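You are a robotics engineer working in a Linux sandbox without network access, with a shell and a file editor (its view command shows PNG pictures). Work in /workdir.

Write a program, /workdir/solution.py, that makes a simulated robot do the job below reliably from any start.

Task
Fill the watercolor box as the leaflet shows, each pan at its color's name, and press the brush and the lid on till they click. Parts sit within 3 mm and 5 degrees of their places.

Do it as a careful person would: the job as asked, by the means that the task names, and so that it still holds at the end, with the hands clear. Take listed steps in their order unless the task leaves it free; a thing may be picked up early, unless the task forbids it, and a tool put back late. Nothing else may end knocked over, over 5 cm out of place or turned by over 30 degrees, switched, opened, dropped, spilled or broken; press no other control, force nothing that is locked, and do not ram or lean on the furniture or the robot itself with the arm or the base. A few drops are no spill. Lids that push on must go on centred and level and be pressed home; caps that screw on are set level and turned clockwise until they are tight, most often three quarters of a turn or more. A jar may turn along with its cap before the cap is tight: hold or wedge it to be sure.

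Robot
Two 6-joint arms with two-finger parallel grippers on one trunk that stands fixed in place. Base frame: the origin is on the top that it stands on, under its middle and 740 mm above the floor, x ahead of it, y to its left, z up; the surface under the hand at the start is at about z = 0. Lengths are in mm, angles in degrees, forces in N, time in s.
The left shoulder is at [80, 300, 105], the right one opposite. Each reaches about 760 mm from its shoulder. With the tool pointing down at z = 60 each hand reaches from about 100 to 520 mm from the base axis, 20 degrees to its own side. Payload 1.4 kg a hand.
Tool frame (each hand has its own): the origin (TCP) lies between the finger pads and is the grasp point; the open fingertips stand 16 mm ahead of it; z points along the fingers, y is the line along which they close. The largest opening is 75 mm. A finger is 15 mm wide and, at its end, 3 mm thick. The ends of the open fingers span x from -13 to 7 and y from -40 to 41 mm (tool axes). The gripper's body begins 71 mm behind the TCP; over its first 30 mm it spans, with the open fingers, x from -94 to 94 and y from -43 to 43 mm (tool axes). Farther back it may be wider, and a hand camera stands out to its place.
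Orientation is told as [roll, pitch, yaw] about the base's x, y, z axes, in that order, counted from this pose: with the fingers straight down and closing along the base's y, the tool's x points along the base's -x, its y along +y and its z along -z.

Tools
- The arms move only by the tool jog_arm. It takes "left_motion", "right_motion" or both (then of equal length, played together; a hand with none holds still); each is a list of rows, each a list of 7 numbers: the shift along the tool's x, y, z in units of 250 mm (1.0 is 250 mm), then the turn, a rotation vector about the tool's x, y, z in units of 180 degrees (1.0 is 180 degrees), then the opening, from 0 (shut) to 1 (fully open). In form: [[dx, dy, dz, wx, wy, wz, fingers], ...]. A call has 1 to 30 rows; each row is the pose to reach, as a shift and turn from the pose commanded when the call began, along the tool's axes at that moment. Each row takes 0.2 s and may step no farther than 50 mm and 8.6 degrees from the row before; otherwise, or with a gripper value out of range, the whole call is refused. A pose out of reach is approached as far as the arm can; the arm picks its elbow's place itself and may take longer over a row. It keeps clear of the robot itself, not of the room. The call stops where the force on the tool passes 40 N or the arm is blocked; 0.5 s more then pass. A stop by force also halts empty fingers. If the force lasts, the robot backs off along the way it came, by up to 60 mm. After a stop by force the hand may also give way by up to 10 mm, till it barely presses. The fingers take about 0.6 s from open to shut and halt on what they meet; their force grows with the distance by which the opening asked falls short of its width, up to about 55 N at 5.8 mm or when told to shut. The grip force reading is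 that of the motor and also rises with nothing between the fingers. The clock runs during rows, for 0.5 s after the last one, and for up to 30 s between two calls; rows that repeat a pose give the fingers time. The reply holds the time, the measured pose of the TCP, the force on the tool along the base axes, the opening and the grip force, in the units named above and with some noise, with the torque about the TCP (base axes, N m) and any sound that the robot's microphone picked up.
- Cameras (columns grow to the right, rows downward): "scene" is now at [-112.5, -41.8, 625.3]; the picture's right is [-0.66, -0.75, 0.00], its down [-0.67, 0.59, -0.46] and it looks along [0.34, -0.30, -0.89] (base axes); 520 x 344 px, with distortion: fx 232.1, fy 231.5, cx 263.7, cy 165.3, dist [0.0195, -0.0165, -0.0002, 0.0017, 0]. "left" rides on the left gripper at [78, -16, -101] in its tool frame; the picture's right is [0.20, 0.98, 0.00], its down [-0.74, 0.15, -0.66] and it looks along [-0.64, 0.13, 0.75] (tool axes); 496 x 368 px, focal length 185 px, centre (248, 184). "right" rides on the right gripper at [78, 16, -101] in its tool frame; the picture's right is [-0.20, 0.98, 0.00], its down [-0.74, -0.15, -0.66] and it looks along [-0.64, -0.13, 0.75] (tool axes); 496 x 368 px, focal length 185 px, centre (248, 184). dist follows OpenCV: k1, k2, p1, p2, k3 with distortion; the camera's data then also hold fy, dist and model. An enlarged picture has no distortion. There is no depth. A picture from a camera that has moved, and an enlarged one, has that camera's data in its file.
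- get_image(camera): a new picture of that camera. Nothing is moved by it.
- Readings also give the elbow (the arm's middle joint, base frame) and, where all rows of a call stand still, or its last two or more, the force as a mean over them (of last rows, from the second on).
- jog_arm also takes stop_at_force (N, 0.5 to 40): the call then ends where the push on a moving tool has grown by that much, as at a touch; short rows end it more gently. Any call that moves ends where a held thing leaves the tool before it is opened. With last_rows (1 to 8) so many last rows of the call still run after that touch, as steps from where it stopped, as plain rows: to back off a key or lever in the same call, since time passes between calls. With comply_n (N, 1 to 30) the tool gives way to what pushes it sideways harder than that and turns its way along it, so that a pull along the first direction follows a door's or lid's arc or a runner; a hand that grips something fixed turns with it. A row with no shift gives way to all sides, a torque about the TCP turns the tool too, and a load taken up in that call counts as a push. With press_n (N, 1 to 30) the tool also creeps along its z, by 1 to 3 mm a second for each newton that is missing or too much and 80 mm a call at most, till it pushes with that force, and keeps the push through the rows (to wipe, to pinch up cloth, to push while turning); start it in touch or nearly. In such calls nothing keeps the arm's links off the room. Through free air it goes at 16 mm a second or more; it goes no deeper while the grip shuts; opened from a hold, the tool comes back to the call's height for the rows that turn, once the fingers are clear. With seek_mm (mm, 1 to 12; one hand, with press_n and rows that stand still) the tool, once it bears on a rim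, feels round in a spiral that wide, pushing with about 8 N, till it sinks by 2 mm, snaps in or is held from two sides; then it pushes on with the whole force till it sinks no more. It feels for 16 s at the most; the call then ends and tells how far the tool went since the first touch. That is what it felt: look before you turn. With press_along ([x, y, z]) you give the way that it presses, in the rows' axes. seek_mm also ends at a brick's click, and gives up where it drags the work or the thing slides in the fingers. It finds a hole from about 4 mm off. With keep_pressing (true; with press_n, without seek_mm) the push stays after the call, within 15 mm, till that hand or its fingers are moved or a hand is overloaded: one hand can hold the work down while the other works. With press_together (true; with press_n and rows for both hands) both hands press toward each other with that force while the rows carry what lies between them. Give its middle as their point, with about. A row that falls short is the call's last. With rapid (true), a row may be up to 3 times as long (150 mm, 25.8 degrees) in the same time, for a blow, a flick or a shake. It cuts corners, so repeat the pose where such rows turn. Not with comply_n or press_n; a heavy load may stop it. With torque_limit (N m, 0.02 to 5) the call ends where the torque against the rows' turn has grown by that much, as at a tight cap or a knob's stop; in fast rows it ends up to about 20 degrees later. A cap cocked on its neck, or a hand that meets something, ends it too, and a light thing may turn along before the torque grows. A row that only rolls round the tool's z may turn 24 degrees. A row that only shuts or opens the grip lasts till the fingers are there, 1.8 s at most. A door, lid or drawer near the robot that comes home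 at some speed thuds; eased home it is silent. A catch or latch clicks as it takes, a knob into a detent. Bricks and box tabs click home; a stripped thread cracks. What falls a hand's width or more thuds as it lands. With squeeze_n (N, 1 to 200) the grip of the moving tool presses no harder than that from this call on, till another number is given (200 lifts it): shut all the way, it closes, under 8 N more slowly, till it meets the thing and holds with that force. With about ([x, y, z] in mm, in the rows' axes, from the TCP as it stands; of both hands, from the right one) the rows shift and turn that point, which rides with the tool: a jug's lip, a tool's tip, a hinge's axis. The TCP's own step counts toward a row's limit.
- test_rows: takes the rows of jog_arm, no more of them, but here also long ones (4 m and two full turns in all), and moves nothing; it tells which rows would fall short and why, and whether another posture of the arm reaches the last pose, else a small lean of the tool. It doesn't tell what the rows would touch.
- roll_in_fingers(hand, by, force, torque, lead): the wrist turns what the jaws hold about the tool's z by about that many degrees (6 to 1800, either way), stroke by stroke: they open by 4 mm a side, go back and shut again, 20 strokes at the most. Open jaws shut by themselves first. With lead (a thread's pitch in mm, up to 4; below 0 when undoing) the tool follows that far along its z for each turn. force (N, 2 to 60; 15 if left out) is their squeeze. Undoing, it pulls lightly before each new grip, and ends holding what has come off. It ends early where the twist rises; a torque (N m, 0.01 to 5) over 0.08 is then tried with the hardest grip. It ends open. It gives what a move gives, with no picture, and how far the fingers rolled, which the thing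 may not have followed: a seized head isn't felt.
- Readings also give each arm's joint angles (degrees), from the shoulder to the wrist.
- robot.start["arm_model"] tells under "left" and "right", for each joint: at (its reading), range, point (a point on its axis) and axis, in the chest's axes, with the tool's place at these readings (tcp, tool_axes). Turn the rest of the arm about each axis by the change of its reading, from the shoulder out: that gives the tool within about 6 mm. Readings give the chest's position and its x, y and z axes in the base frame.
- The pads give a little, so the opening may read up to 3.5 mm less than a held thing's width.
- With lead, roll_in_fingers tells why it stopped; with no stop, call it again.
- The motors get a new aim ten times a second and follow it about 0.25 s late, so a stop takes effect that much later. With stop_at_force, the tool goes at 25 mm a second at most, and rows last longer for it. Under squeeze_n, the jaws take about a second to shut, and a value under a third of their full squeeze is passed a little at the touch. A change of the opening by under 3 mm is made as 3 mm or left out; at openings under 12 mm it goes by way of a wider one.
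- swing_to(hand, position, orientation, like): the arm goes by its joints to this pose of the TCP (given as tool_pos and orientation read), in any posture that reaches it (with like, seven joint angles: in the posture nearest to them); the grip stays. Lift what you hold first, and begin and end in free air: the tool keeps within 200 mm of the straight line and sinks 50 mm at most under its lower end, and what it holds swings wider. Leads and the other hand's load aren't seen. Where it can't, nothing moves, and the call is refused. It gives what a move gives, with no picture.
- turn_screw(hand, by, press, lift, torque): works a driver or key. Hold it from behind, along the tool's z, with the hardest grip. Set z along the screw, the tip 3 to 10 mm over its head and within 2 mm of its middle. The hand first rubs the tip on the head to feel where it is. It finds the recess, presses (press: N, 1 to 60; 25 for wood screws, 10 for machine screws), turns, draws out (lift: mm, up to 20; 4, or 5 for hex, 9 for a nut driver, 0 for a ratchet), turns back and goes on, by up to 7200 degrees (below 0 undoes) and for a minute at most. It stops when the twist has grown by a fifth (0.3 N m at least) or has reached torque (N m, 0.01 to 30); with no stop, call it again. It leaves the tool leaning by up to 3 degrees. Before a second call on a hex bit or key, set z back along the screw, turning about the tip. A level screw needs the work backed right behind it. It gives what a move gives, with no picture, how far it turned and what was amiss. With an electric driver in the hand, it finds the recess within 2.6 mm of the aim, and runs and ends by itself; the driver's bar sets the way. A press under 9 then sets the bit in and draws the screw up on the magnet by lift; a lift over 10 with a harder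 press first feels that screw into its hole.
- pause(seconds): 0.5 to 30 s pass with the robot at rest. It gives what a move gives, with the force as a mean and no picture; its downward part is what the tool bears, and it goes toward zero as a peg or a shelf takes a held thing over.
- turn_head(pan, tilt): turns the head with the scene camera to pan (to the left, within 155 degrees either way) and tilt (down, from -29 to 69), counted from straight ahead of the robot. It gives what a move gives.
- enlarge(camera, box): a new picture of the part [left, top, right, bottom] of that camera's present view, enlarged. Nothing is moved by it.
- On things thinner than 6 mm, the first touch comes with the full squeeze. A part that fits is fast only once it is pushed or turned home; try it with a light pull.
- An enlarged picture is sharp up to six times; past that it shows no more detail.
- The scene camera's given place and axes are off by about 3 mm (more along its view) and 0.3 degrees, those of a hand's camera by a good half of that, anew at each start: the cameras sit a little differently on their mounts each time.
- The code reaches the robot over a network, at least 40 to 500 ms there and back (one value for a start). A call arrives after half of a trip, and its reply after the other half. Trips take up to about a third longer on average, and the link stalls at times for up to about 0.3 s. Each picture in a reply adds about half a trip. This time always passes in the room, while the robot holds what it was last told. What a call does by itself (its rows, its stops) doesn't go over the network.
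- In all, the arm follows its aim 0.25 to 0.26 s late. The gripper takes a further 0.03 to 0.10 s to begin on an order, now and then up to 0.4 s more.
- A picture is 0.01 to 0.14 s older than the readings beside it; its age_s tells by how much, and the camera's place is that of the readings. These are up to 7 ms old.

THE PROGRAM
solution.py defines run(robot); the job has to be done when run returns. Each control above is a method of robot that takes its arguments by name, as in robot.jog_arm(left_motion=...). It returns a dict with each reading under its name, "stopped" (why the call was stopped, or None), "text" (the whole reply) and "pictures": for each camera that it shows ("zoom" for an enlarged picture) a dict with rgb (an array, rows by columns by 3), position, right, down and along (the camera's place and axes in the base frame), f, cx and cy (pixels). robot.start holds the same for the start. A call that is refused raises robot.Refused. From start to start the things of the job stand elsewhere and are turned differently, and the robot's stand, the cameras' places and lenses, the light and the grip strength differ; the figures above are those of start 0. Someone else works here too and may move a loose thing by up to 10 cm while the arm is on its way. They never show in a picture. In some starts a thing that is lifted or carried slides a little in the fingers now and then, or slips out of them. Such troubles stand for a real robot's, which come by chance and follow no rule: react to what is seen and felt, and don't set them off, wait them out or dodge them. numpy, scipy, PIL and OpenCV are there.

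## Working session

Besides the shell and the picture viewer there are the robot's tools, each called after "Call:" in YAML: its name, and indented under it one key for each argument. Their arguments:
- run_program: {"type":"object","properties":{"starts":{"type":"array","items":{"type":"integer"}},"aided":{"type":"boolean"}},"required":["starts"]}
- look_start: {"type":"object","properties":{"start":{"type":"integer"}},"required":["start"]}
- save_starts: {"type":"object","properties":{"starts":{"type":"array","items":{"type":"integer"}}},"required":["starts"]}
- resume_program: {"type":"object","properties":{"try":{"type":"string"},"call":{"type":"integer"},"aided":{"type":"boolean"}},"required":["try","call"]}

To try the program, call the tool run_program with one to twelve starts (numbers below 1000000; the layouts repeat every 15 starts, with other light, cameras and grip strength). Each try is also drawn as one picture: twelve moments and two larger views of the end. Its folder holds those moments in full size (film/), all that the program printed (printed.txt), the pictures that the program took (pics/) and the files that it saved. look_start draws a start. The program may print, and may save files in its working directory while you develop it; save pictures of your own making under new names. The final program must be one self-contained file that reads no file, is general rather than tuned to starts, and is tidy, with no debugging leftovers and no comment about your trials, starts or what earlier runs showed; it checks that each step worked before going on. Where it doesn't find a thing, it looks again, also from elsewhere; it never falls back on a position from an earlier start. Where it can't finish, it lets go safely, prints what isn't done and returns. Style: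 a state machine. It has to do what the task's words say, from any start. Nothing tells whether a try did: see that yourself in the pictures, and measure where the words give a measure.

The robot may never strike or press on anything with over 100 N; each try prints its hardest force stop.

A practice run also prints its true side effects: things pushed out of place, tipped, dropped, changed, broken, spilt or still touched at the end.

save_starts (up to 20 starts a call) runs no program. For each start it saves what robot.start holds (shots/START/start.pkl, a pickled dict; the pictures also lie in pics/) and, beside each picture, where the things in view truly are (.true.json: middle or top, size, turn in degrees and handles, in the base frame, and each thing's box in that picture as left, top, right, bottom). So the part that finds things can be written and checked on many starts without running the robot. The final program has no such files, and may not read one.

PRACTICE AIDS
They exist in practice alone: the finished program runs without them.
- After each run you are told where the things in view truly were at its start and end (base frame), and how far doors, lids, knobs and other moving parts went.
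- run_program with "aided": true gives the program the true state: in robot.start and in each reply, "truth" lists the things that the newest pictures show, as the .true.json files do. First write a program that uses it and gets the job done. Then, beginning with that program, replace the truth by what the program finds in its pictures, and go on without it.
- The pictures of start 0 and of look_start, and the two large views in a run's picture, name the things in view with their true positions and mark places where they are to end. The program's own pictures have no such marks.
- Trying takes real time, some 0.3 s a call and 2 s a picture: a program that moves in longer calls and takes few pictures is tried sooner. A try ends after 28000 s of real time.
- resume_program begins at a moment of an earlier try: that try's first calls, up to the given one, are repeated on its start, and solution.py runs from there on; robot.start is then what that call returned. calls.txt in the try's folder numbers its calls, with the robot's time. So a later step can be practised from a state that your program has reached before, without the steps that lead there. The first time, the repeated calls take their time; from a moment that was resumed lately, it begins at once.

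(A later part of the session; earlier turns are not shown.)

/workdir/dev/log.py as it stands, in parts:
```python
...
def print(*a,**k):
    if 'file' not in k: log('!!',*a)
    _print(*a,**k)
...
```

```bash
cd /workdir; cat src/p8_plans.py src/p6_planner.py
```

```text
# ---------------------------------------------------------------------------------------------
# Plans
# ---------------------------------------------------------------------------------------------

BETWEEN_ARMS = shift(230)  # a place that both hands reach with ease


@dataclass
class Plan:
    """How a thing is taken, and where to: to its seat, or to a spot on the table."""
    cost: float
    thing: Thing
    arm: Arm
    grip: Grip
    twin: np.ndarray  # the turn of the thing that the grip refers to
    goal_twin: np.ndarray  # the same at the goal
    spot: np.ndarray = None
    hold: Fit = None  # how the thing was first seen to lie in the fingers


def best_plan(arm, thing, taking, leaving, spot=None):
    """The plan with the least cost, from the costs of all grips at both ends."""
    options, turns = grips(thing.kind), holds(thing.kind)
    costs = taking.min(1) + leaving.min(1) + [grip.cost for grip in options]
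    i = costs.argmin()
    return Plan(costs[i], thing, arm, options[i], turns[taking[i].argmin()],
                turns[leaving[i].argmin()], spot)


def cheapest(plans):
    return min((plan for plan in plans if plan.cost < np.inf),
               key=lambda plan: plan.cost, default=None)


def resting_places(bench, part, arms, lane=()):
    """Poses on the bare table for a part, first those that these arms reach with most ease."""
    spots = bench.bare_spots(np.hypot(*BLOCKS[part.kind][0][1][:2]) + 18, lane)
    effort = sum(abs(np.hypot(*(spots - arm_base(arm.hand)[:3, 3])[:, :2].T) - 300) for arm in arms)
    chosen = []
    for spot in spots[np.argsort(effort)]:
        if len(chosen) < 6 and all(np.linalg.norm(spot - other) > 50 for other in chosen):
            chosen.append(spot)
    return [flat(*spot[:2], yaw, BRUSH_RADIUS * (part.kind == "brush")) for spot in chosen
            for yaw in ((0,) if part.kind in ROUND else (0, 60, 120))]


def plan_to_seat(bench, part, working):
    """A plan that seats the part; else one that sets it down where another grip can; or None."""
    kind, rooms = part.kind, {arm: bench.room(arm, part, other=PARKED) for arm in bench.arms}
    taking = {arm: grip_costs(room, kind, part.pose, 12, 1, part.barred, holds)
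              + 3 * (arm is not working) for arm, room in rooms.items()}
    # At the seat, the camera has to see the tray's labels; far out, an arm makes no small moves.
    seat = bench.tray.pose @ part.seat
    behind = (inverse(tools_for(kind, part.seat, twins)) @ (*LABELS_MIDDLE, 1))[..., 0]
    seating = {arm: grip_costs(room, kind, seat, 4, 0.3) + np.maximum(behind - 40, 0) / 20
               + (max(apart(seat, arm_base(arm.hand)) - 400, 0) / 45) ** 2
               for arm, room in rooms.items()}
    plans = [best_plan(arm, part, taking[arm], seating[arm]) for arm in bench.arms]
    pairs = [(taking[a].min() + seating[b].min() + 3 * (a is not b), a, b)
             for a, b in itertools.product(bench.arms, repeat=2)]
    least, first, second = min(pairs, key=lambda pair: pair[0])
    if min(plan.cost for plan in plans) > 14 and least < np.inf and part.moves < 4:
        for spot in resting_places(bench, part, (first, second)):
            there = {arm: grip_costs(rooms[arm], kind, spot, 12, 3) for arm in {first, second}}
            plans.append(best_plan(first, part, taking[first], there[first], spot))
            onward = best_plan(second, part, there[second], seating[second]).cost
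            plans[-1].cost += 4 + onward * (1 if onward < 12 else np.inf)
    return cheapest(plans)


def stretch_to(pose):
    """How far a pose lies from the nearer arm's base."""
    return min(apart(pose, arm_base(hand)) for hand in SIDE)


def effort_at(pose):
    """How hard it is for the hands to work in the tray at this pose."""
    return max(stretch_to(pose), 340) + apart(pose, BETWEEN_ARMS) / 2


def plan_to_draw_in(bench, working):
    """A plan that slides the tray to where the hands get at it with more ease; or None."""
    tray, plans = bench.tray, []
    spots = [spot for spot in bench.slides(tray) if effort_at(spot) < effort_at(tray.pose) - 55]
    spots = sorted(spots, key=effort_at)[:40:4]
    for arm in bench.arms:
        room = bench.room(arm, tray, other=PARKED)
        taking = grip_costs(room, "tray", tray.pose, 12, 1, tray.barred) + (arm is not working)
        room = bench.room(arm, tray, *bench.seated(), other=PARKED)
        for spot in spots:
            sliding = np.max([grip_costs(room, "tray", pose, 12, 1)
                              for pose in between(tray.pose, spot, 100)], 0)
            plans.append(best_plan(arm, tray, taking, sliding, spot))
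            plans[-1].cost += effort_at(spot) / 15
    return cheapest(plans)


def plan_to_clear(bench, working):
    """A plan that sets aside one of the parts that keep the tray from being drawn in; or None."""
    tray = bench.tray
    loose = [part for part in bench.parts if part.kind in POCKETS
             and not (part.done or part.lost) and part.moves + part.tries < 3]
    goals = [goal for goal in bench.slides(tray, *loose)
             if effort_at(goal) < effort_at(tray.pose) - 80]
    if not (loose and goals):
        return None
    blocking = ~np.array([gets_past(tray, goals, blocks_of(part.kind, part.pose))
                          for part in loose])
    best = np.argmin(30 * blocking.sum(0) + [effort_at(goal) for goal in goals])
    lane = [(pose, BLOCKS["tray"][0][1] + 12, 0) for pose in between(tray.pose, goals[best], 20)]
    for part in itertools.compress(loose, blocking[:, best]):
        plans = []
        for arm in bench.arms:
            room = bench.room(arm, part, other=PARKED)
            taking = (grip_costs(room, part.kind, part.pose, 12, 1, part.barred, holds)
                      + 2 * (arm is not working) + apart(goals[best], arm_base(arm.hand)) / 50)
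            plans += [best_plan(arm, part, taking, grip_costs(room, part.kind, spot, 12, 3), spot)
                      for spot in resting_places(bench, part, [arm], lane)]
        if cheapest(plans) is not None:
            return cheapest(plans)
    return None


@dataclass
class Stroke:
    """How the shut fingertips move a thing along a way."""
    cost: float
    arm: Arm
    tool: np.ndarray
    way: np.ndarray

    @property
    def hover(self):
        return shift(z=12) @ self.tool @ shift(z=-20)

    def rows(self):
        """The read poses for coming down on a top, bearing on it, moving and easing off."""
        length = np.linalg.norm(self.way)
        count = int(length / 6) + 1
        pushes = np.r_[0, 0, 0, np.linspace(0, 1, 7), np.ones(count + 1), 0.75, 0.5, 0.25, 0, 0, 0]
        heights = np.r_[12, 6, np.zeros(count + 13) - 2, 6, 14]
        shares = np.clip((np.arange(len(pushes)) - 9) / count, 0, 1)
        poses = [shift(*self.way * share + (0, 0, height)) @ self.tool
                 for share, height in zip(shares, heights)]
        pulls = np.outer(shares > 0, 2 * self.way / length)
        return self.arm.bearing(poses, pushes[:, None] * (pulls + (0, 0, -8)))


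def pointing(arm, points, leans, rolls):
    """For each point and each lean and roll, the tool's pose with its lowest corner there."""
    base, (x, y, z) = arm_base(arm.hand), points.T[..., None]
    tools = (flat(x, y, np.degrees(np.arctan2(y - base[1, 3], x - base[0, 3])), z)
             @ turn(Y, -leans) @ turn(Z, rolls) @ DOWN)
    back = np.sign(tools[..., 2, :3].round(2)) * (5, 3, FINGER_REACH)
    tools[..., :3, 3] += (tools[..., :3, :3] @ back[..., None])[..., 0]
    return tools


def best_stroke(bench, arm, points, costs, way):
    """The easiest stroke from one of these points on the lid, each of which has its cost."""
    # The fingertips get a hold only while they lean by less than 45 degrees.
    leans, rolls = grid((0, 15, 25, 33, 38, 41, 43), (90, -90, 112, -112)).T
    lid, balls = bench.parts[-1], hand_balls(arm.hand, 0)
    tools = pointing(arm, points, leans, rolls)
    coming = bench.room(arm, other=PARKED).cost_of(
        np.array([Stroke(0, arm, tools, way).hover, shift(z=12) @ tools]), balls, 0)
    moving = bench.room(arm, lid, other=PARKED).cost_of(
        np.array([shift(*way * share) @ tools for share in (0, 0.5, 1)]), balls, 4)
    unseen = (inverse(tools) @ (*lid.middle, 1))[..., 0] > 30  # the handle, by the hand's camera
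    costs = (costs[:, None] + coming / 2 + moving + 3 * unseen + (leans / 25) ** 2
             + np.maximum(leans - 38, 0) ** 2 / 3 + nearness(arm, tools, lid.barred, 5))
    return Stroke(costs.min(), arm, tools.reshape(-1, 4, 4)[costs.argmin()], way)


def plan_to_pull(bench, lid):
    """A stroke on the lid's top toward a place where a hand can grip its handle; or None."""
    rooms = [bench.room(arm, lid, other=PARKED) for arm in bench.arms]
    ease, slides = np.array([[grip.cost] for grip in grips("lid")]), bench.slides(lid)
    goals = (pose for pose in slides
             if any((grip_costs(room, "lid", pose, 12, 5) + ease).min() < 3.5 for room in rooms))
    nearest = sorted(slides, key=stretch_to)
    spots = grid(*[np.outer((1, -1), sizes).ravel()
                   for sizes in ((20, 45, 70, 90, 105, 114), (12, 35, 46, 53, 59))], (LID_TOP,))
    spots = spots[(abs(spots[:, :2]) > (60, 30)).any(1)]
    points, insets = carry(lid.pose, spots), (BLOCKS["lid"][0][1] - abs(spots))[:, :2]
    for goal in itertools.chain(itertools.islice(goals, 0, 40, 8), nearest[:3]):
        whole = (goal - lid.pose)[:3, 3]
        length = np.linalg.norm(whole)
        levers = abs(np.cross(points - lid.pose[:3, 3], whole)[:, 2]) / max(length, 1)
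        costs = levers / 40 + ((np.maximum(30 - insets, 0) / 8) ** 2).sum(1)
        for most in (130, 60) if length > 20 else ():
            way = whole * min(1.1, most / length)
            stroke = cheapest(best_stroke(bench, arm, points, costs, way) for arm in bench.arms)
            if stroke is not None:
                return stroke
    return None


def plan_to_shove(bench):
    """A stroke that pushes the leaflet back by about 30 mm, from low on its sheet; or None."""
    leaflet, strokes = levelled(bench.leaflet.pose), []
    spots, way = grid(np.arange(-160, 161, 20), (-15,), (36,)), 66 * leaflet[:3, 1]
    leans, rolls = grid((0, 15, 30, 45, 55), np.arange(-105, 106, 35)).T
    for arm in bench.arms:
        tools, balls = pointing(arm, carry(leaflet, spots), leans, rolls), hand_balls(arm.hand, 0)
        coming = np.array([Stroke(0, arm, tools, way).hover, tools, shift(*way / 5) @ tools])
        costs = (bench.room(arm, other=PARKED).cost_of(coming, balls, 1) + abs(spots[:, :1]) / 40
                 + bench.room(arm, bench.leaflet, other=PARKED).cost_of(
                     np.array([shift(*way) @ tools]), balls, 4) + (leans / 40) ** 2)
        strokes.append(Stroke(costs.min(), arm, tools.reshape(-1, 4, 4)[costs.argmin()], way))
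    return cheapest(strokes)
# ---------------------------------------------------------------------------------------------
# Room to move
# ---------------------------------------------------------------------------------------------

TUCKED = np.array([0.0, -25.0, 110.0, 84.0, 0.0, 0.0])  # the hand high and near the arm's base
PARKED = np.array([0.0, -40.0, 90.0, 84.0, 0.0, 0.0])  # folded up over the base
JOINT_WEIGHTS = np.array([1.0, 1.0, 0.9, 0.55, 0.4, 0.25])  # how far each joint moves the hand


@dataclass
class Room:
    """What one arm has to keep clear of, besides the table and itself."""
    arm: Arm
    blocks: list
    balls: tuple

    def gaps_at(self, postures, tool_balls):
        """The room that each posture leaves to things, and to the robot's own body.

        Both are below zero where it is out of reach. Bulky parts count as larger than they are.
        """
        postures = np.asarray(postures)
        left = np.full((2,) + postures.shape[:-1], -100.0)
        reached = joint_room(postures) > -4
        if reached.any():
            # The robot keeps clear of itself by its readings.
            middles, radii = body_balls(joint_frames(self.arm.hand, postures[reached]), tool_balls)
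            hand = slice(-len(tool_balls), None)
            own = np.linalg.norm(middles[:, hand, None] - middles[:, None, :8], axis=-1)
            own = (own - radii[:8]).min(2) - radii[hand] + 3
            feet = gaps(middles[:, 8:], radii[8:], ROBOT_FEET)
            frames = self.arm.frames(postures[reached])
            wrist = np.hypot(*(frames[4] - frames[0])[:, :2, 3].T) - 30
            middles, radii = body_balls(frames, tool_balls)[0][:, 2:], radii[2:]
            bulky = radii > 9
            things = np.minimum(gaps(middles, radii, self.blocks), middles[..., 2] - radii)
            others = cdist(middles[:, bulky].reshape(-1, 3), self.balls[0]) - self.balls[1]
            others = others.min(1).reshape(len(middles), -1) - radii[bulky] - 10
            left[0, reached] = np.min([(things - 6 * bulky).min(1), others.min(1), wrist], 0)
            left[1, reached] = np.minimum(own.min(1), feet.min(1))
        return left

    def left_at(self, postures, tool_balls):
        return self.gaps_at(postures, tool_balls).min(0)

    def cost_of(self, tools, tool_balls, margin):
        """The cost of taking the tool through poses, which lie along the array's first axis."""
        postures = self.arm.posture_for(tools)
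        postures[:, joint_room(postures).min(0) <= 2.5] = np.nan
        things, body = self.gaps_at(postures, tool_balls).min(1)
        cost = (strain(postures).max(0) + np.maximum(4 + margin - things, 0) / 2
                + np.maximum(16 - body, 0) / 1.5 + np.maximum(8 - body, 0) * 4)
        return np.where((things > margin) & (body > 0), cost, np.inf)

    def stopovers(self, start, goal):
        """Postures that a way from start to goal may lead through."""
        arm, chance = self.arm, np.random.default_rng(0)
        postures = []
        for end in (start, goal):
            pose, tucked = arm.frames(end)[-1], np.r_[end[0], TUCKED[1:5], end[5]]
            postures += [arm.posture_for(shift(z=height) @ pose) for height in (25, 50, 90)]
            postures += [arm.posture_for(pose @ shift(z=-40))]
            postures += [end + (tucked - end) * share for share in (0.3, 0.6, 1)]
            for size in np.linspace(3, 25, 40):
                postures.append(end + (tucked - end) * chance.uniform(0, size / 30)
                                + chance.normal(size=6) * size * JOINT_WEIGHTS ** -0.5)
        for share, tuck in chance.uniform(size=(40, 2)):
            middle = start + (goal - start) * share
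            middle[1:5] += (TUCKED[1:5] - middle[1:5]) * tuck
            postures.append(middle + chance.normal(size=6) * 5)
        return [posture for posture in postures if joint_room(posture) > 2]

    def route(self, goal, tool_balls, margin):
        """The postures of a short free way from where the arm is to the goal, or None.

        Toward its ends the way may get as tight as these are.
        """
        ends = np.array([np.clip(self.arm.joints, JOINT_LOW, JOINT_HIGH), goal])
        at_ends = self.left_at(ends, tool_balls)
        if at_ends[1] < 0:
            return None

        def free(postures):
            away = cdist(postures * JOINT_WEIGHTS, ends * JOINT_WEIGHTS)
            needed = np.minimum((at_ends - 1.5 + away * margin / 25).min(1), margin)
            return self.left_at(postures, tool_balls) > needed

        nodes = np.array(self.stopovers(*ends))
        nodes = np.vstack([ends, nodes[free(nodes)]])
        lengths = cdist(nodes * JOINT_WEIGHTS, nodes * JOINT_WEIGHTS) + 5
        checked = np.zeros(lengths.shape, bool)
        for _ in range(600):
            before, way = dijkstra(lengths, indices=1, return_predecessors=True)[1], [0]
            while way[-1] > -1:
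                way.append(before[way[-1]])
            legs = list(zip(way, way[1:-1]))
            if not legs:
                break
            for a, b in legs:
                if not checked[a, b]:
                    checked[a, b] = checked[b, a] = True
                    if not free(np.linspace(nodes[a], nodes[b], int(lengths[a, b] / 1.3))).all():
                        lengths[a, b] = lengths[b, a] = 0
                        break
            else:
                return spaced(self.arm.hand, nodes[way[:-1]])
        return None


def approach(tool, kind):
    """The poses on the way to a tool pose: clear of the neighbours, and straight over it."""
    over = shift(z=38 if kind in ("lid", "tray") else 18) @ tool
    return over @ shift(z=-22), over


def load_balls(kind, held):
    """Balls that cover a thing whose pose in the tool's frame is held."""
    pose, half, _ = BLOCKS[kind][0]
    axes = [np.linspace(4 - h, h - 4, 2 + int(h / 12)) for h in half]
    middles = carry(held @ pose, grid(*axes))
    return np.c_[middles, np.full(len(middles), 4.0)]


def strain(postures):
    """A cost for postures near a joint's limit or with the arm stretched."""
    return ((np.maximum(12 - joint_room(postures), 0) / 6) ** 2 + abs(postures[..., 4]) / 30
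            + (np.maximum(55 - postures[..., 2], 0) / 14) ** 2)


def nearness(arm, tools, barred, span):
    """A cost for tool poses within about span (mm, or degrees) of those that failed before."""
    return sum(10 * np.exp(-(((tools - tool) * (50, 50, 50, 1) / span) ** 2).sum((-2, -1)))
               for hand, tool in barred if hand == arm.hand)


def tools_for(kind, pose, turns):
    """The tool's pose for each grip and each turn of a thing at this pose."""
    return pose @ turns(kind) @ np.array([grip.tool for grip in grips(kind)])[:, None]


def grip_costs(room, kind, pose, slack, margin, barred=(), turns=twins):
    """For each grip and each turn of a thing at this pose: the cost of getting the hand there."""
    options, tools = grips(kind), tools_for(kind, pose, turns)
    costs = np.zeros(tools.shape[:2])
    for width in {grip.width for grip in options}:
        chosen = [grip.width == width for grip in options]
        costs[chosen] = room.cost_of(np.stack([tools[chosen], *approach(tools[chosen], kind)]),
                                     hand_balls(room.arm.hand, width + slack), margin)
    return costs + nearness(room.arm, tools, barred, 25) + 10 * (turns(kind)[:, 2, 3] != 0)


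def vantages(room, point, distance, rolls=(0, 40, -40, 80, -80)):
    """Postures from which the hand's camera sees a point, the easiest first."""
    arm = room.arm
    outward = np.degrees(np.arctan2(*(point[:2] - arm_base(arm.hand)[:2, 3])[::-1]))
    options = grid(rolls, (0, 15, 30, 45, 60), distance * np.array([1, 1.3, 1.7, 2.2]))
    tools = np.array([flat(*point[:2], outward, point[2]) @ turn(Y, -lean) @ turn(Z, roll) @ DOWN
                      @ shift(-30, 0, -far) for roll, lean, far in options])
    postures = arm.posture_for(tools)
    free = (room.left_at(postures, hand_balls(arm.hand, OPENING)) > 25) & (joint_room(postures) > 3)
    costs = (strain(postures) + abs(options[:, 0] - rolls[0]) / 40 + options[:, 1] / 15
             + 3 * options[:, 2] / distance)
    return [postures[i] for i in np.argsort(costs) if free[i]]


def corner_first(kind, heading, rise=3.5, back=2.2, dip=2.4, push=4.0):
    """The poses, in its seat's frame, that take a part into its pocket though it is a bit off.

    The part dips one corner into the pocket, is pushed against the walls there and comes level.
    """
    half, rounding = BLOCKS[kind][0][1:]
    way = np.array([np.cos(np.radians(heading)), np.sin(np.radians(heading)), 0])
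    if rounding:
        corner, slopes = shift(*way * rounding), way * rise / (rounding + 7)
    else:
        way = np.sign(way)
        corner, slopes = shift(*way * half), way * rise / half / 2
    axis, depth = np.degrees(np.cross((0, 0, 1), slopes)), DECK - FLOOR
    # At each stage: the share of the tilt, the shift toward the corner, the height, the rows.
    stages = [(1, -back, depth + 2.5, 1), (1, -back, depth - dip, 2), (1, -back, depth - dip, 1),
              (1, push, depth - dip, 4), (0, push, 0.5, 4), (0, 0, -2, 3)]
    steps = [np.array(stages[0][:3])]
    for *stage, rows in stages[1:]:
        steps += list(np.linspace(steps[-1], stage, rows + 1)[1:])
    return np.array([shift(*(way * along)[:2], height) @ corner @ nudge([0, 0, 0, *axis * tilt])
                     @ inverse(corner) for tilt, along, height in steps])
```

```bash
cd /workdir; cat src/p5_arm.py; cat runs/049_start100/printed.txt; echo; cat runs/049_start105/printed.txt; ls runs/049_start100/pics | tail -30;  ls runs/049_start105/pics | tail -30
```

```text
# ---------------------------------------------------------------------------------------------
# The arms
# ---------------------------------------------------------------------------------------------

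class Trouble(Exception):
    """A step did not work."""


class Listener:
    """Passes calls on to the robot, and counts the catches that are heard to take and to let go."""

    def __init__(self, robot):
        self.robot, self.start, self.Refused = robot, robot.start, robot.Refused
        self.catches = 0

    def __getattr__(self, name):
        def call(**arguments):
            reply = getattr(self.robot, name)(**arguments)
            heard = " ".join(re.findall(r"^heard.*", reply["text"], re.MULTILINE))
            for sound in re.findall(r"snap|click|pop", heard):
                self.catches = max(self.catches + (-1 if sound == "pop" else 1), 0)
            return reply
        return call


# The doubt in an arm's errors: its base's shift and tilt, its joints' offsets, and how far they
# give for each N m of weight.
ERROR_SPREADS = np.array([8, 8, 6, 1, 1.3] + [1.5, 1.5, 1.5, 2.5, 2, 3] + [0.1, 0.2, 0.6, 1.2])
STIFFNESS = np.array([280.0, 280.0, 155.0, 14.0, 14.0, 11.0])  # of the joints, in N m a radian
ROW_UNITS = np.array([250.0] * 3 + [180.0] * 3)
LINK_MASSES = ((1.2, (0, 0, 132)), (1.0, (-55, 0, 125)), (0.45, (0, 0, 55)), (0.4, (0, 0, 10)),
               (0.6, (8, 0, 80)))


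def weight_torques(hand, joints):
    """The torques that the arm's own weight puts on the second to the fifth joint."""
    frames = joint_frames(hand, joints)
    torques, mass, moment = [], 0.0, 0.0
    for i in range(5, 0, -1):
        link_mass, middle = LINK_MASSES[i - 1]
        mass += link_mass
        moment = moment + link_mass * (frames[i] @ (*middle, 1))
        lever, axis = moment - mass * frames[i][..., 3], frames[i][..., JOINT_AXES[i]]
        torques.append((lever[..., 0] * axis[..., 1] - lever[..., 1] * axis[..., 0]) * 0.00981)
    return np.stack(torques[:0:-1], -1)


class Arm:
    """An arm with a model of how far its readings are off. Poses are true, postures are read."""

    def __init__(self, robot, hand):
        self.robot, self.hand = robot, hand
        self.forget()
        self.load = None  # the part that the fingers hold
        self.held = None  # its pose in the tool's frame
        self.opening = OPENING  # as last asked for
        self.note(robot.start)
        self.told_mount = inverse(self.read_pose) @ View.of(robot.start["pictures"][hand]).camera
        self.mount = self.told_mount

    def forget(self):
        self.errors, self.knowledge = np.zeros(len(ERROR_SPREADS)), np.diag(ERROR_SPREADS ** -2)
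        self.looks = 0  # how many it has learned from
        self.taught = False  # it has been to the tray to learn

    def find_fingertips(self):
        """Correct the camera's mount by where the fingertips show, unless that is done."""
        if self.mount is self.told_mount:
            view = self.look(carry(self.pose, [(0, 0, 8)]), 2.5)
            view.camera = self.mount
            fit = fit_outline(view, finger_outline(self.width), np.eye(4), [2] * 3 + [0.01] * 3, 4)
            if fit.share > 0.75:
                self.mount = inverse(fit.pose) @ self.mount

    def note(self, reply):
        turned = Rotation.from_euler("xyz", reply[self.hand + "_orientation"], degrees=True)
        self.read_pose = nudge([*reply[self.hand + "_tool_pos"], *turned.as_rotvec(True)]) @ DOWN
        self.joints = joints_for(self.hand, self.read_pose)
        self.width = float(reply[self.hand + "_width"])

    def slips(self, joints, errors):
        """The true place of the base, and by how much the joints differ from their readings."""
        base = arm_base(self.hand)
        offsets = errors[5:11] + np.zeros(np.shape(joints))
        offsets[..., 1:5] += errors[11:] * weight_torques(self.hand, joints)
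        return base @ nudge([*errors[:5], 0]) @ inverse(base), offsets

    def frames(self, joints, errors=None):
        base, offsets = self.slips(joints, self.errors if errors is None else errors)
        return [base @ frame for frame in joint_frames(self.hand, joints + offsets)]

    @property
    def pose(self):
        return self.frames(self.joints)[-1]

    @property
    def load_pose(self):
        return self.pose @ self.held

    def balls(self, joints=None):
        frames = self.frames(self.joints if joints is None else joints)
        return body_balls(frames, hand_balls(self.hand, round(self.width)))

    def posture_for(self, pose):
        base, _ = self.slips(self.joints, self.errors)
        true = joints_for(self.hand, inverse(base) @ pose)
        return true - self.slips(true - self.errors[5:11], self.errors)[1]

    def learn(self, seen, expected, spread):
        """Improve the model from a thing that seems to be at seen and is known to be at expected.

        Returns where the thing seems to be by the new model.
        """
        held = inverse(self.pose) @ seen
        root = np.linalg.cholesky(self.knowledge).T

        def misfit(errors):
            off = motion_of(inverse(expected) @ self.frames(self.joints, errors)[-1] @ held)
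            return np.r_[off / spread, root @ (errors - self.errors)]

        found = least_squares(misfit, self.errors, method="lm")
        self.errors, self.knowledge = found.x, found.jac.T @ found.jac
        self.looks += 1
        return self.pose @ held

    def look(self, points=None, zoom=1.0):
        """A picture of the hand camera; with a zoom, of the part around these points."""
        if zoom == 1:
            picture = self.robot.get_image(camera=self.hand)["pictures"][self.hand]
        else:
            whole = View.of(self.robot.start["pictures"][self.hand])
            whole.camera, half = self.pose @ self.mount, whole.size / zoom / 2
            middle = np.clip(whole.show(points).mean(0), half, whole.size - half)
            box = [int(round(edge)) for edge in (*(middle - half), *(middle + half))]
            picture = self.robot.enlarge(camera=self.hand, box=box)["pictures"]["zoom"]
        view = View.of(picture)
        self.read_pose = view.camera @ inverse(self.told_mount)
        self.joints = joints_for(self.hand, self.read_pose)
        view.camera = self.pose @ self.mount
        return view

    def play(self, poses, opening=None, **options):
        """Send one row for each of these read poses. Returns the last reply."""
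        self.opening = self.opening if opening is None else float(np.clip(opening, 0, OPENING))
        start = self.read_pose
        for first in range(0, len(poses), 20):
            rows = [[*(motion_of(inverse(start) @ pose) / ROW_UNITS).tolist(),
                     self.opening / OPENING] for pose in poses[first:first + 20]]
            reply = self.robot.jog_arm(**{self.hand + "_motion": rows}, **options)
            self.note(reply)
            if reply["stopped"]:
                break
            start = poses[first + len(rows) - 1]
        return reply

    def follow(self, postures, opening=None):
        reply = self.play(tool_pose(self.hand, postures), opening)
        if reply["stopped"]:
            raise Trouble(f"the {self.hand} arm was stopped: {reply['stopped']}")

    def postures_for(self, poses):
        postures = self.posture_for(np.array(poses))
        if joint_room(postures).min() < -1:
            raise Trouble(f"the {self.hand} arm does not reach there")
        return postures

    def trace(self, poses, opening=None):
        """Go through these poses, one for each row."""
        return self.play(tool_pose(self.hand, self.postures_for(poses)), opening)

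    def slide(self, *poses, step=12.0, opening=None):
        """Go through poses nearby, on straight lines."""
        rows = []
        for start, end in zip((self.pose, *poses), poses):
            rows += between(start, end, step)
        return self.trace(rows, opening)

    def arrive(self, pose, tolerance):
        """Go to a pose nearby, and make up for stopping short; gives how far off the hand is."""
        for _ in range(3):
            self.slide(pose, step=7)
            off = np.linalg.norm((self.pose - pose)[:3, 3])
            if off < tolerance:
                break
        return off

    def bearing(self, poses, forces):
        """The poses to ask for, so that the fingertips push with these forces at those given.

        The joints are soft: each has to be sent as much farther as it gives under the force.
        """
        postures = self.postures_for(poses)
        frames = joint_frames(self.hand, postures)
        tips = carry(frames[-1], [(0, 0, FINGER_REACH - 3)])[:, 0]
        torques = [(frame[:, :3, axis] * np.cross(tips - frame[:, :3, 3], forces)).sum(1) / 1000
                   for frame, axis in zip(frames, JOINT_AXES)]
        return tool_pose(self.hand, postures + np.degrees(np.transpose(torques) / STIFFNESS))

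    def rest(self):
        """Give the arm time to stop swaying, which its readings don't show."""
        self.note(self.robot.pause(seconds=1.5))

    def set_fingers(self, opening, **options):
        return self.play([self.read_pose], opening, **options)


def between(start, end, step):
    """Poses on the straight way from start to end, without the first."""
    motion = motion_of(inverse(start) @ end)
    count = int(max(np.linalg.norm(motion[:3]) / step, np.linalg.norm(motion[3:]) / 4)) + 1
    return [start @ nudge(motion * (i + 1) / count) for i in range(count)]


def spaced(hand, postures):
    """Postures on the way through the given ones, near enough to each other to be rows."""
    steps = []
    for start, end in zip(postures, postures[1:]):
        fine = tool_pose(hand, np.linspace(start, end, 21))
        moves = [motion_of(inverse(a) @ b) for a, b in zip(fine, fine[1:])]
        fastest = np.linalg.norm(np.reshape(moves, (20, 2, 3)), axis=-1).max(0) * 20
        count = int(max(fastest[0] / 35, fastest[1] / 7.5, abs(end - start).max() / 7.5)) + 1
        steps.append(np.linspace(start, end, count + 1)[1:])
    return np.vstack(steps)

vial: the fingers do not hold it
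vial: it, or the tray, is nowhere to be seen
vial: it, or the tray, is nowhere to be seen
vial: it, or the tray, is nowhere to be seen
dish: the fingers did not get down beside it
cup: it is not where it was
Not done: vial, lid

vial: the right arm was stopped: stopped in row 6 (right hand): the held thing left the tool; the commanded pose is now the measured one
vial: it, or the tray, is nowhere to be seen
vial: it, or the tray, is nowhere to be seen
vial: it, or the tray, is nowhere to be seen
Not done: vial, lid
805_zoom.json
805_zoom.png
808_zoom.json
808_zoom.png
809_right.json
809_right.png
814_zoom.json
814_zoom.png
817_zoom.json
817_zoom.png
821_zoom.json
821_zoom.png
824_right.json
824_right.png
825_zoom.json
825_zoom.png
828_right.json
828_right.png
829_zoom.json
829_zoom.png
831_right.json
831_right.png
833_right.json
833_right.png
835_right.json
835_right.png
837_right.json
837_right.png
838_zoom.json
838_zoom.png
593_right.json
593_right.png
594_zoom.json
594_zoom.png
597_right.json
597_right.png
598_zoom.json
598_zoom.png
600_zoom.json
600_zoom.png
604_zoom.json
604_zoom.png
607_right.json
607_right.png
608_zoom.json
608_zoom.png
612_right.json
612_right.png
613_zoom.json
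613_zoom.png
615_right.json
615_right.png
617_right.json
617_right.png
619_right.json
619_right.png
621_right.json
621_right.png
622_zoom.json
622_zoom.png
```

```bash
cd /workdir; for s in 100 105; do echo == $s; ls runs/049_start$s; grep -n "" runs/049_start$s/calls.txt | cut -c1-150 | awk 'NR>330 && NR<480' | grep -v "enlarge\|get_image" | head -70; done
```

```text
== 100
calls.txt
film
film.png
pics
printed.txt
solution.py
332:332 384.4 s jog_arm
333:333 385.4 s jog_arm
336:336 386.5 s jog_arm
338:338 387.5 s jog_arm
340:340 388.5 s jog_arm
342:342 390.3 s jog_arm
345:345 391.7 s jog_arm
346:346 393.1 s jog_arm
349:349 397.6 s jog_arm
351:351 399.3 s jog_arm
352:352 400.4 s jog_arm
353:353 402.3 s jog_arm
355:355 403.9 s jog_arm
356:356 407.4 s jog_arm
359:359 408.8 s jog_arm
360:360 409.6 s jog_arm
363:363 410.8 s jog_arm
365:365 411.8 s jog_arm
367:367 412.8 s jog_arm
369:369 414.5 s jog_arm
372:372 415.9 s jog_arm
373:373 417.3 s jog_arm
376:376 421.6 s jog_arm
378:378 423.3 s jog_arm
379:379 424.6 s jog_arm
380:380 425.4 s jog_arm
381:381 427.3 s jog_arm
383:383 428.9 s jog_arm
384:384 432.3 s jog_arm
387:387 433.9 s jog_arm
388:388 434.7 s jog_arm
391:391 435.9 s jog_arm
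393:393 436.9 s jog_arm
395:395 438.7 s jog_arm
398:398 440.0 s jog_arm
399:399 441.4 s jog_arm
402:402 445.2 s jog_arm
404:404 446.8 s jog_arm
405:405 448.0 s jog_arm
406:406 449.9 s jog_arm
408:408 451.5 s jog_arm
409:409 454.6 s jog_arm
412:412 456.4 s jog_arm
413:413 457.1 s jog_arm
414:414 458.1 s jog_arm
415:415 459.9 s jog_arm
417:417 464.5 s jog_arm
427:427 473.7 s jog_arm
428:428 476.2 s jog_arm
438:438 485.1 s jog_arm
439:439 487.6 s jog_arm
440:440 490.1 s jog_arm
442:442 493.6 s jog_arm
443:443 498.3 s jog_arm
444:444 499.9 s jog_arm
446:446 505.1 s jog_arm
447:447 506.7 s jog_arm
448:448 511.4 s jog_arm
449:449 513.0 s jog_arm
451:451 518.2 s jog_arm
452:452 520.0 s jog_arm
453:453 524.7 s jog_arm
454:454 526.5 s jog_arm
456:456 533.8 s jog_arm
457:457 536.4 s jog_arm
459:459 539.6 s jog_arm
460:460 542.0 s jog_arm
462:462 545.1 s jog_arm
463:463 547.0 s jog_arm
465:465 551.5 s jog_arm
== 105
calls.txt
film
film.png
pics
printed.txt
solution.py
331:331 363.1 s jog_arm
333:333 365.0 s jog_arm
335:335 367.2 s jog_arm
337:337 370.1 s jog_arm
339:339 373.6 s jog_arm
341:341 375.6 s jog_arm
343:343 380.0 s jog_arm
344:344 381.5 s turn_head
354:354 385.1 s turn_head
355:355 387.3 s turn_head
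365:365 390.9 s turn_head
375:375 397.4 s jog_arm
376:376 399.9 s jog_arm
386:386 405.6 s jog_arm
387:387 408.1 s jog_arm
388:388 409.9 s jog_arm
390:390 411.8 s jog_arm
391:391 416.5 s jog_arm
392:392 417.9 s jog_arm
394:394 422.9 s jog_arm
395:395 424.3 s jog_arm
396:396 427.8 s jog_arm
398:398 429.8 s jog_arm
400:400 431.9 s jog_arm
402:402 434.8 s jog_arm
404:404 438.3 s jog_arm
406:406 440.4 s jog_arm
408:408 445.4 s jog_arm
409:409 447.0 s turn_head
419:419 451.0 s turn_head
420:420 453.3 s turn_head
430:430 457.2 s turn_head
440:440 463.6 s jog_arm
441:441 466.1 s jog_arm
451:451 471.9 s jog_arm
452:452 474.6 s jog_arm
453:453 476.3 s jog_arm
455:455 478.3 s jog_arm
456:456 483.0 s jog_arm
457:457 484.4 s jog_arm
459:459 489.4 s jog_arm
460:460 490.8 s jog_arm
461:461 494.1 s jog_arm
463:463 496.1 s jog_arm
465:465 498.3 s jog_arm
467:467 501.1 s jog_arm
469:469 504.5 s jog_arm
471:471 506.6 s jog_arm
473:473 511.3 s jog_arm
474:474 512.9 s turn_head
```

```bash
cd /workdir; cat dev/log.py dev/faults.py dev/mk.py; cat mont.py | head -40
```

```text
import pickle,time,traceback,sys
np.set_printoptions(suppress=True,linewidth=200,precision=1)
KEY={'vial':'amber vial','cup':'steel water cup','dish':'square mixing dish','brush':'travel brush','lid':'clear lid','tray':'watercolor tray','leaflet':'leaflet','rest':'brush rest'}
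LOG=open('log.txt','w',buffering=1); DATA=[]; ST={'t':0,'n':0,'truth':{},'view':None,'t0':time.time(),'limit':3300}
def log(*a): print('%4d %5.0f'%(ST['n'],ST['t']),*a,file=LOG)
def pack(v): return (cv2.imencode('.jpg',v.rgb,[1,95])[1],(v.focal,*v.middle),v.camera)
class Spy:
    def __init__(s,robot):
        s.r=robot; s.start=dict(robot.start); s.Refused=robot.Refused
        if 'left' not in s.start.get('pictures',{}) or 'scene' not in s.start['pictures']:
            s.start=dict(robot.pause(seconds=0.5)); s.start['pictures']={}; ST['n']+=4
            for c in ('left','right','scene'): r=robot.get_image(camera=c); s.start['pictures'][c]=r['pictures'][c]; s.eat(r)
        s.eat(s.start)
    def eat(s,r):
        for t in r.get('truth') or []: ST['truth'][t['name']]=t
        ST['t']=r.get('t',ST['t']); ST.update({h:r[h+'_ft_force'] for h in SIDE if h+'_ft_force' in r})
        if r.get('stopped'): log('   STOP',r['stopped'][:110])
        for l in r.get('text','').splitlines():
            if l.startswith('heard'): log('  ',l)
    def __getattr__(s,n):
        def f(**k):
            if time.time()-ST['t0']>ST['limit']: raise KeyError('real time is up')
            ST['n']+=1; r=getattr(s.r,n)(**k); s.eat(r); return r
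        return f
def true(name): return ST['truth'].get(KEY.get(name,name+' paint pan'))
def tp(name):
    t=true(name)
    if t: return flat(t['centre'][0],t['centre'][1],t['yaw'],t['centre'][2] if name=='brush' else t['foot_top_z'][0])
def tstr(name):
    t=true(name); return f"true {t['centre']} yaw {t['yaw']} tilt {t['tilt']} z {t['foot_top_z']}" if t else ''
def trel(p):
    return motion_of(inverse(tp('tray')@p.seat)@tp(p.name))[:3] if p.seat is not None and true(p.name) and true('tray') else ''
def ps(p): return 'None' if p is None else '(%.0f,%.0f,%.1f|%.0f)'%(*p[:3,3],yaw_of(p))
def wrapm(cls,name,after=None,before=None):
    old=getattr(cls,name)
    def f(s,*a,**k):
        b=before(s,*a,**k) if before else None; r=old(s,*a,**k)
        if after: after(s,r,b,*a,**k)
        return r
    setattr(cls,name,f)
STATES='survey choose find prepare reach grasp carry set_down insert clip close release check draw_in drag recover reroute finish shove tamp retrieve put_back'.split()
_fit=fit_outline; FITS=[]
def fit_outline(*a,**k):
    f=_fit(*a,**k); FITS.append(f); return f
def best():
    f=max(FITS,key=lambda f:f.share) if FITS else None; n=len(FITS); FITS.clear(); return '%.2f/%.2f/%d'%(f.share,f.sight,n) if f else '-'
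def clear(*a,**k): FITS.clear()
for n in [n for n in STATES if hasattr(Job,n)]:
    wrapm(Job,n,before=lambda s,n=n:log(n.upper(),s.part.name if s.part else '',s.arm.hand if s.arm else ''))
def after_look(s,v,b,*a,**k): ST['view']=v; DATA.append((ST['n'],s.hand,pack(v),s.pose,s.width,s.held if s.load else None,{n:tp(n) for n in (ST['job'].part.name if ST['job'].part else 'lid','tray')}))
wrapm(Arm,'look',after_look)
wrapm(Arm,'find_fingertips',lambda s,r,b:FITS and log('  tips',s.hand,best(),motion_of(s.mount@inverse(s.told_mount))[:3]),clear)
wrapm(Bench,'overview',lambda s,r,b:DATA.append((ST['n'],'scene',pack(r[0]),{a.hand:a.joints for a in s.arms},dict(ST['truth']))))
wrapm(Bench,'find_leaflet',lambda s,r,b:log('  leaflet',ps(s.leaflet.pose),'%.2f tilt %.0f'%(s.leaflet_merit,tilt_of(s.leaflet.pose)),tstr('leaflet')))
wrapm(Bench,'search',lambda s,r,b,*a:log('  search',*[t.name[:4]+(':?' if t.lost else ':%.0f'%apart(t.pose,tp(t.name)) if true(t.name) else ps(t.pose)) for t in b]),lambda s,*a:[t for t in (s.tray,*s.parts) if t.lost])
wrapm(Bench,'see_tray',lambda s,r,b,*a,**k:log('  tray',best(),None if r is None else motion_of(inverse(b)@r)),lambda s,*a,**k:(clear(),s.tray.pose)[1])
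wrapm(Bench,'see',lambda s,r,b,arm,t,*a:log('  see',r,best(),ps(b),ps(t.pose),tstr(t.name)),lambda s,arm,t,*a:(clear(),t.pose)[1])
wrapm(Bench,'see_load',lambda s,r,b,arm,p:log('  load',r,best(),motion_of(p.grip.tool@arm.held),'w %.1f'%arm.width),clear)
wrapm(Bench,'see_seated',lambda s,r,b,arm,p:r and log('  seated %.2f'%r.share,motion_of(r.pose),trel(p),tstr(p.name)))
wrapm(Bench,'go',lambda s,r,b,arm,*a,**k:log('  go',arm.hand,r,arm.joints.round()))
wrapm(Job,'measure',lambda s,r,b,**k:log('  offset',r,'F',ST.get(s.arm.hand),trel(s.part)))
def logplan(f):
    def g(*a):
        p=f(*a)
        if p: log('  plan',p.arm.hand,'cost %.1f'%p.cost,f.__name__[8:],p.thing.name,'w',p.grip.width,'lean %.0f'%(180-tilt_of(p.grip.tool)),'tip',carry(p.grip.tool,(0,0,16)),'spot',ps(p.spot),'ASKEW'*bool(p.twin[2,3]))
        return p
    return g
plan_to_seat,plan_to_draw_in,plan_to_clear=logplan(plan_to_seat),logplan(plan_to_draw_in),logplan(plan_to_clear)
def logstroke(f):
    def g(bench,*a):
        t=f(bench,*a); lid=bench.parts[-1] if a else bench.leaflet
        if t: log('  stroke',f.__name__,t.way,f'{t.arm.hand} c{t.cost:.1f} at {carry(inverse(lid.pose)@t.tool,(0,0,16))} lean {180-tilt_of(t.tool):.0f} q {t.arm.posture_for(t.tool).round()}',tstr(lid.name))
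        return t
    return g
plan_to_pull,plan_to_shove=logstroke(plan_to_pull),logstroke(plan_to_shove)
_print=print
def print(*a,**k):
    if 'file' not in k: log('!!',*a)
    _print(*a,**k)
def run(robot):
    ST['t0']=time.time(); job=ST['job']=Job(Spy(robot))
    try:
        if 'STATE' in globals(): restore(job,pickle.loads(STATE))
        if 'SETUP' in globals(): SETUP(job)
        job.run()
    except Exception: print(traceback.format_exc())
    finally:
        pickle.dump(DATA,open('data.pkl','wb')); pickle.dump(SAVED,open('states.pkl','wb')); _print('real',round(time.time()-ST['t0']),'sim',round(ST['t']))
wrapm(Bench,'take',lambda s,r,b,arm:b or log('  taught',arm.hand,arm.looks,'%.1f'%np.linalg.norm(arm.errors/ERROR_SPREADS),arm.errors),lambda s,arm:arm.taught)
SAVED={}
def things(b): return [b.tray,b.leaflet,b.rest,*b.parts]
def snapshot(job):
    b=job.bench; import copy
    SAVED[ST['n']]=copy.deepcopy(dict(arms=[{k:v for k,v in vars(a).items() if k not in('robot','load','read_pose','joints','width')} for a in b.arms],things=[vars(t) for t in things(b)],
        bench={k:v for k,v in vars(b).items() if k in('leaflet_merit','tray_is_rough','footholds')},arm=job.arm and job.arm.hand,catches=b.robot.catches))
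def restore(job,S):
    b=job.bench
    for o,d in zip(b.arms+things(b)+[b],S['arms']+S['things']+[S['bench']]): vars(o).update(d)
    b.robot.catches=S['catches']; job.arm=next((a for a in b.arms if a.hand==S['arm']),None)
    def survey(): b.overview(); return job.choose
    job.survey=survey
wrapm(Job,'choose',before=snapshot)
wrapm(Bench,'fit_astray',lambda s,r,b,arm,p,g:len(FITS)>1 and log('  astray',best(),'%.2f'%r.share,ps(r.pose),'tilt %.0f'%tilt_of(r.pose),tstr(p.name)),clear)
wrapm(Bench,'see_bare',lambda s,r,b,*a:log('  bare',r))
def SETUP(job):
    rng=np.random.default_rng(int(abs(sum(job.bench.robot.start['left_tool_pos']))*1000+abs(sum(job.bench.robot.start['right_tool_pos']))*77)%100000)
    rim={str(rng.choice(WARM_ROW+COOL_ROW)),str(rng.choice(['dish','cup','dish','cup','vial']))}
    drop={str(rng.choice(COOL_ROW))} if rng.random()<0.4 else set()
    tamp=[rng.random()<0.6]
    log('FAULTS',rim,drop,tamp)
    insert,press,carry_=job.insert,job.press,job.carry
    def bad_insert():
        if job.part.name not in rim: return insert()
        rim.discard(job.part.name); a=rng.uniform(0,2*np.pi); r=rng.uniform(2.5,5); off=shift(r*np.cos(a),r*np.sin(a))
        log('  FAULT rim',job.part.name,off[:2,3])
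        job.align(shift(z=8)@off); job.arm.slide(job.tool_at(shift(z=4.5)@off)); job.measure()
        return job.release
    def bad_carry():
        if job.part.name in drop:
            drop.discard(job.part.name); arm=job.arm; job.frame=job.bench.tray.pose
            follow=arm.follow
            def f(way,opening=None):
                del arm.follow; k=int(rng.integers(1,len(way)))
                follow(way[:k]); log('  FAULT drop',job.part.name,ps(arm.load_pose)); arm.set_fingers(arm.width+6); arm.set_fingers(0); follow(way[k:])
            arm.follow=f
        return carry_()
    def bad_press(tool,force):
        if tamp[0] and job.part.kind=='brush' and job.arm.load is not None: log('  FAULT no press'); return
        return press(tool,force)
    job.insert,job.press,job.carry=bad_insert,bad_press,bad_carry
import sys,glob,pickle
def extra(f):
    if ':' in f:
        r,n=f.split(':'); return 'STATE=%r'%pickle.dumps(pickle.load(open(f'/workdir/runs/{r}/states.pkl','rb'))[int(n)])
    return open('/workdir/dev/'+f).read()
parts=[open(f).read() for f in sorted(glob.glob('/workdir/src/p*.py'))]+[extra(f) for f in sys.argv[1:]]
open('/workdir/solution.py','w').write('\n\n\n'.join(p.strip('\n') for p in parts)+'\n')
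compile(open('/workdir/solution.py').read(),'solution.py','exec')
import sys,cv2,numpy as np
def mont(files,out,cols=3,scale=1.0):
    ims=[cv2.imread(f) if isinstance(f,str) else f for f in files]
    h=max(i.shape[0] for i in ims); w=max(i.shape[1] for i in ims)
    rows=(len(ims)+cols-1)//cols
    m=np.zeros((rows*h,cols*w,3),np.uint8)
    for k,i in enumerate(ims):
        m[k//cols*h:k//cols*h+i.shape[0],k%cols*w:k%cols*w+i.shape[1]]=i
    if scale!=1: m=cv2.resize(m,None,fx=scale,fy=scale,interpolation=cv2.INTER_CUBIC if scale>1 else cv2.INTER_AREA)
    cv2.imwrite(out,m)
if __name__=='__main__':
    mont(sys.argv[4:],sys.argv[1],int(sys.argv[2]),float(sys.argv[3]))
```

```bash
cd /workdir; sed -n 405,450p runs/049_start100/calls.txt | tr '\n' ';'; echo; sed -n 280,330p runs/049_start105/calls.txt | tr '\n' ';'; echo; ls runs/049_start100/pics | grep png | awk -F_ '$1>400 && $1<470' | tr '\n' ' '; echo; ls runs/049_start105/pics | grep png | awk -F_ '$1>280 && $1<345' | tr '\n' ' '
```

```text
405 448.0 s jog_arm;406 449.9 s jog_arm;407 450.0 s enlarge;408 451.5 s jog_arm;409 454.6 s jog_arm;410 454.7 s get_image;411 454.9 s enlarge;412 456.4 s jog_arm;413 457.1 s jog_arm;414 458.1 s jog_arm;415 459.9 s jog_arm;416 460.0 s enlarge;417 464.5 s jog_arm;418 464.6 s enlarge;419 464.7 s enlarge;420 464.9 s enlarge;421 465.0 s enlarge;422 465.1 s enlarge;423 465.3 s enlarge;424 465.4 s enlarge;425 465.5 s enlarge;426 465.7 s enlarge;427 473.7 s jog_arm;428 476.2 s jog_arm;429 476.3 s enlarge;430 476.5 s enlarge;431 476.6 s enlarge;432 476.7 s enlarge;433 476.9 s enlarge;434 477.0 s enlarge;435 477.2 s enlarge;436 477.5 s enlarge;437 477.6 s enlarge;438 485.1 s jog_arm;439 487.6 s jog_arm;440 490.1 s jog_arm;441 490.2 s get_image;442 493.6 s jog_arm;443 498.3 s jog_arm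;444 499.9 s jog_arm;445 500.0 s get_image;446 505.1 s jog_arm;447 506.7 s jog_arm;448 511.4 s jog_arm;449 513.0 s jog_arm;450 513.1 s get_image;
280 294.6 s jog_arm;281 296.0 s jog_arm;282 296.1 s get_image;283 296.3 s enlarge;284 302.6 s jog_arm;285 302.8 s enlarge;286 304.3 s jog_arm;287 305.5 s jog_arm;288 307.3 s jog_arm;289 307.4 s enlarge;290 308.9 s jog_arm;291 311.2 s jog_arm;292 312.2 s jog_arm;293 312.3 s enlarge;294 316.3 s jog_arm;295 316.4 s enlarge;296 316.6 s enlarge;297 316.8 s enlarge;298 316.9 s enlarge;299 317.1 s enlarge;300 317.3 s enlarge;301 317.5 s enlarge;302 317.6 s enlarge;303 317.8 s enlarge;304 321.9 s jog_arm;305 324.5 s jog_arm;306 324.6 s enlarge;307 324.8 s enlarge;308 325.0 s enlarge;309 325.2 s enlarge;310 325.4 s enlarge;311 325.5 s enlarge;312 325.7 s enlarge;313 325.9 s enlarge;314 326.1 s enlarge;315 330.1 s jog_arm;316 332.6 s jog_arm;317 334.3 s jog_arm;318 334.4 s get_image;319 336.4 s jog_arm;320 341.1 s jog_arm;321 343.1 s jog_arm;322 343.2 s get_image;323 345.5 s jog_arm;324 345.6 s get_image;325 350.3 s jog_arm;326 350.4 s get_image;327 353.1 s jog_arm;328 353.3 s get_image;329 358.2 s jog_arm;330 359.8 s jog_arm;
402_right.png 405_right.png 406_zoom.png 409_right.png 410_zoom.png 412_zoom.png 417_zoom.png 420_right.png 421_zoom.png 424_right.png 425_zoom.png 427_right.png 430_right.png 432_right.png 433_zoom.png 436_right.png 437_zoom.png 439_zoom.png 443_zoom.png 446_right.png 447_zoom.png 453_zoom.png 455_zoom.png 456_zoom.png 457_zoom.png 458_zoom.png 459_zoom.png 460_zoom.png 461_zoom.png 462_zoom.png 463_zoom.png 466_zoom.png 467_zoom.png 468_zoom.png 469_zoom.png 
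282_right.png 283_zoom.png 286_right.png 287_zoom.png 289_zoom.png 294_zoom.png 297_right.png 298_zoom.png 301_right.png 302_zoom.png 304_right.png 306_right.png 308_right.png 309_zoom.png 313_right.png 314_zoom.png 316_zoom.png 320_zoom.png 325_zoom.png 327_zoom.png 328_zoom.png 329_zoom.png 330_zoom.png 331_zoom.png 332_zoom.png 333_zoom.png 334_zoom.png 335_zoom.png 338_zoom.png 339_zoom.png 340_zoom.png 341_zoom.png 342_zoom.png 343_zoom.png 344_zoom.png 
```

```bash
cd /workdir; R=runs/049_start100/pics; S=runs/049_start105/pics; python3 mont.py pics/a.png 4 0.8 $R/439_zoom.png $R/443_zoom.png $R/446_right.png $R/447_zoom.png $R/453_zoom.png $R/838_zoom.png $S/316_zoom.png $S/320_zoom.png $S/325_zoom.png $S/622_zoom.png; python3 -c "
import cv2;print(cv2.imread('pics/a.png').shape)"
```

```text
(883, 1587, 3)
```

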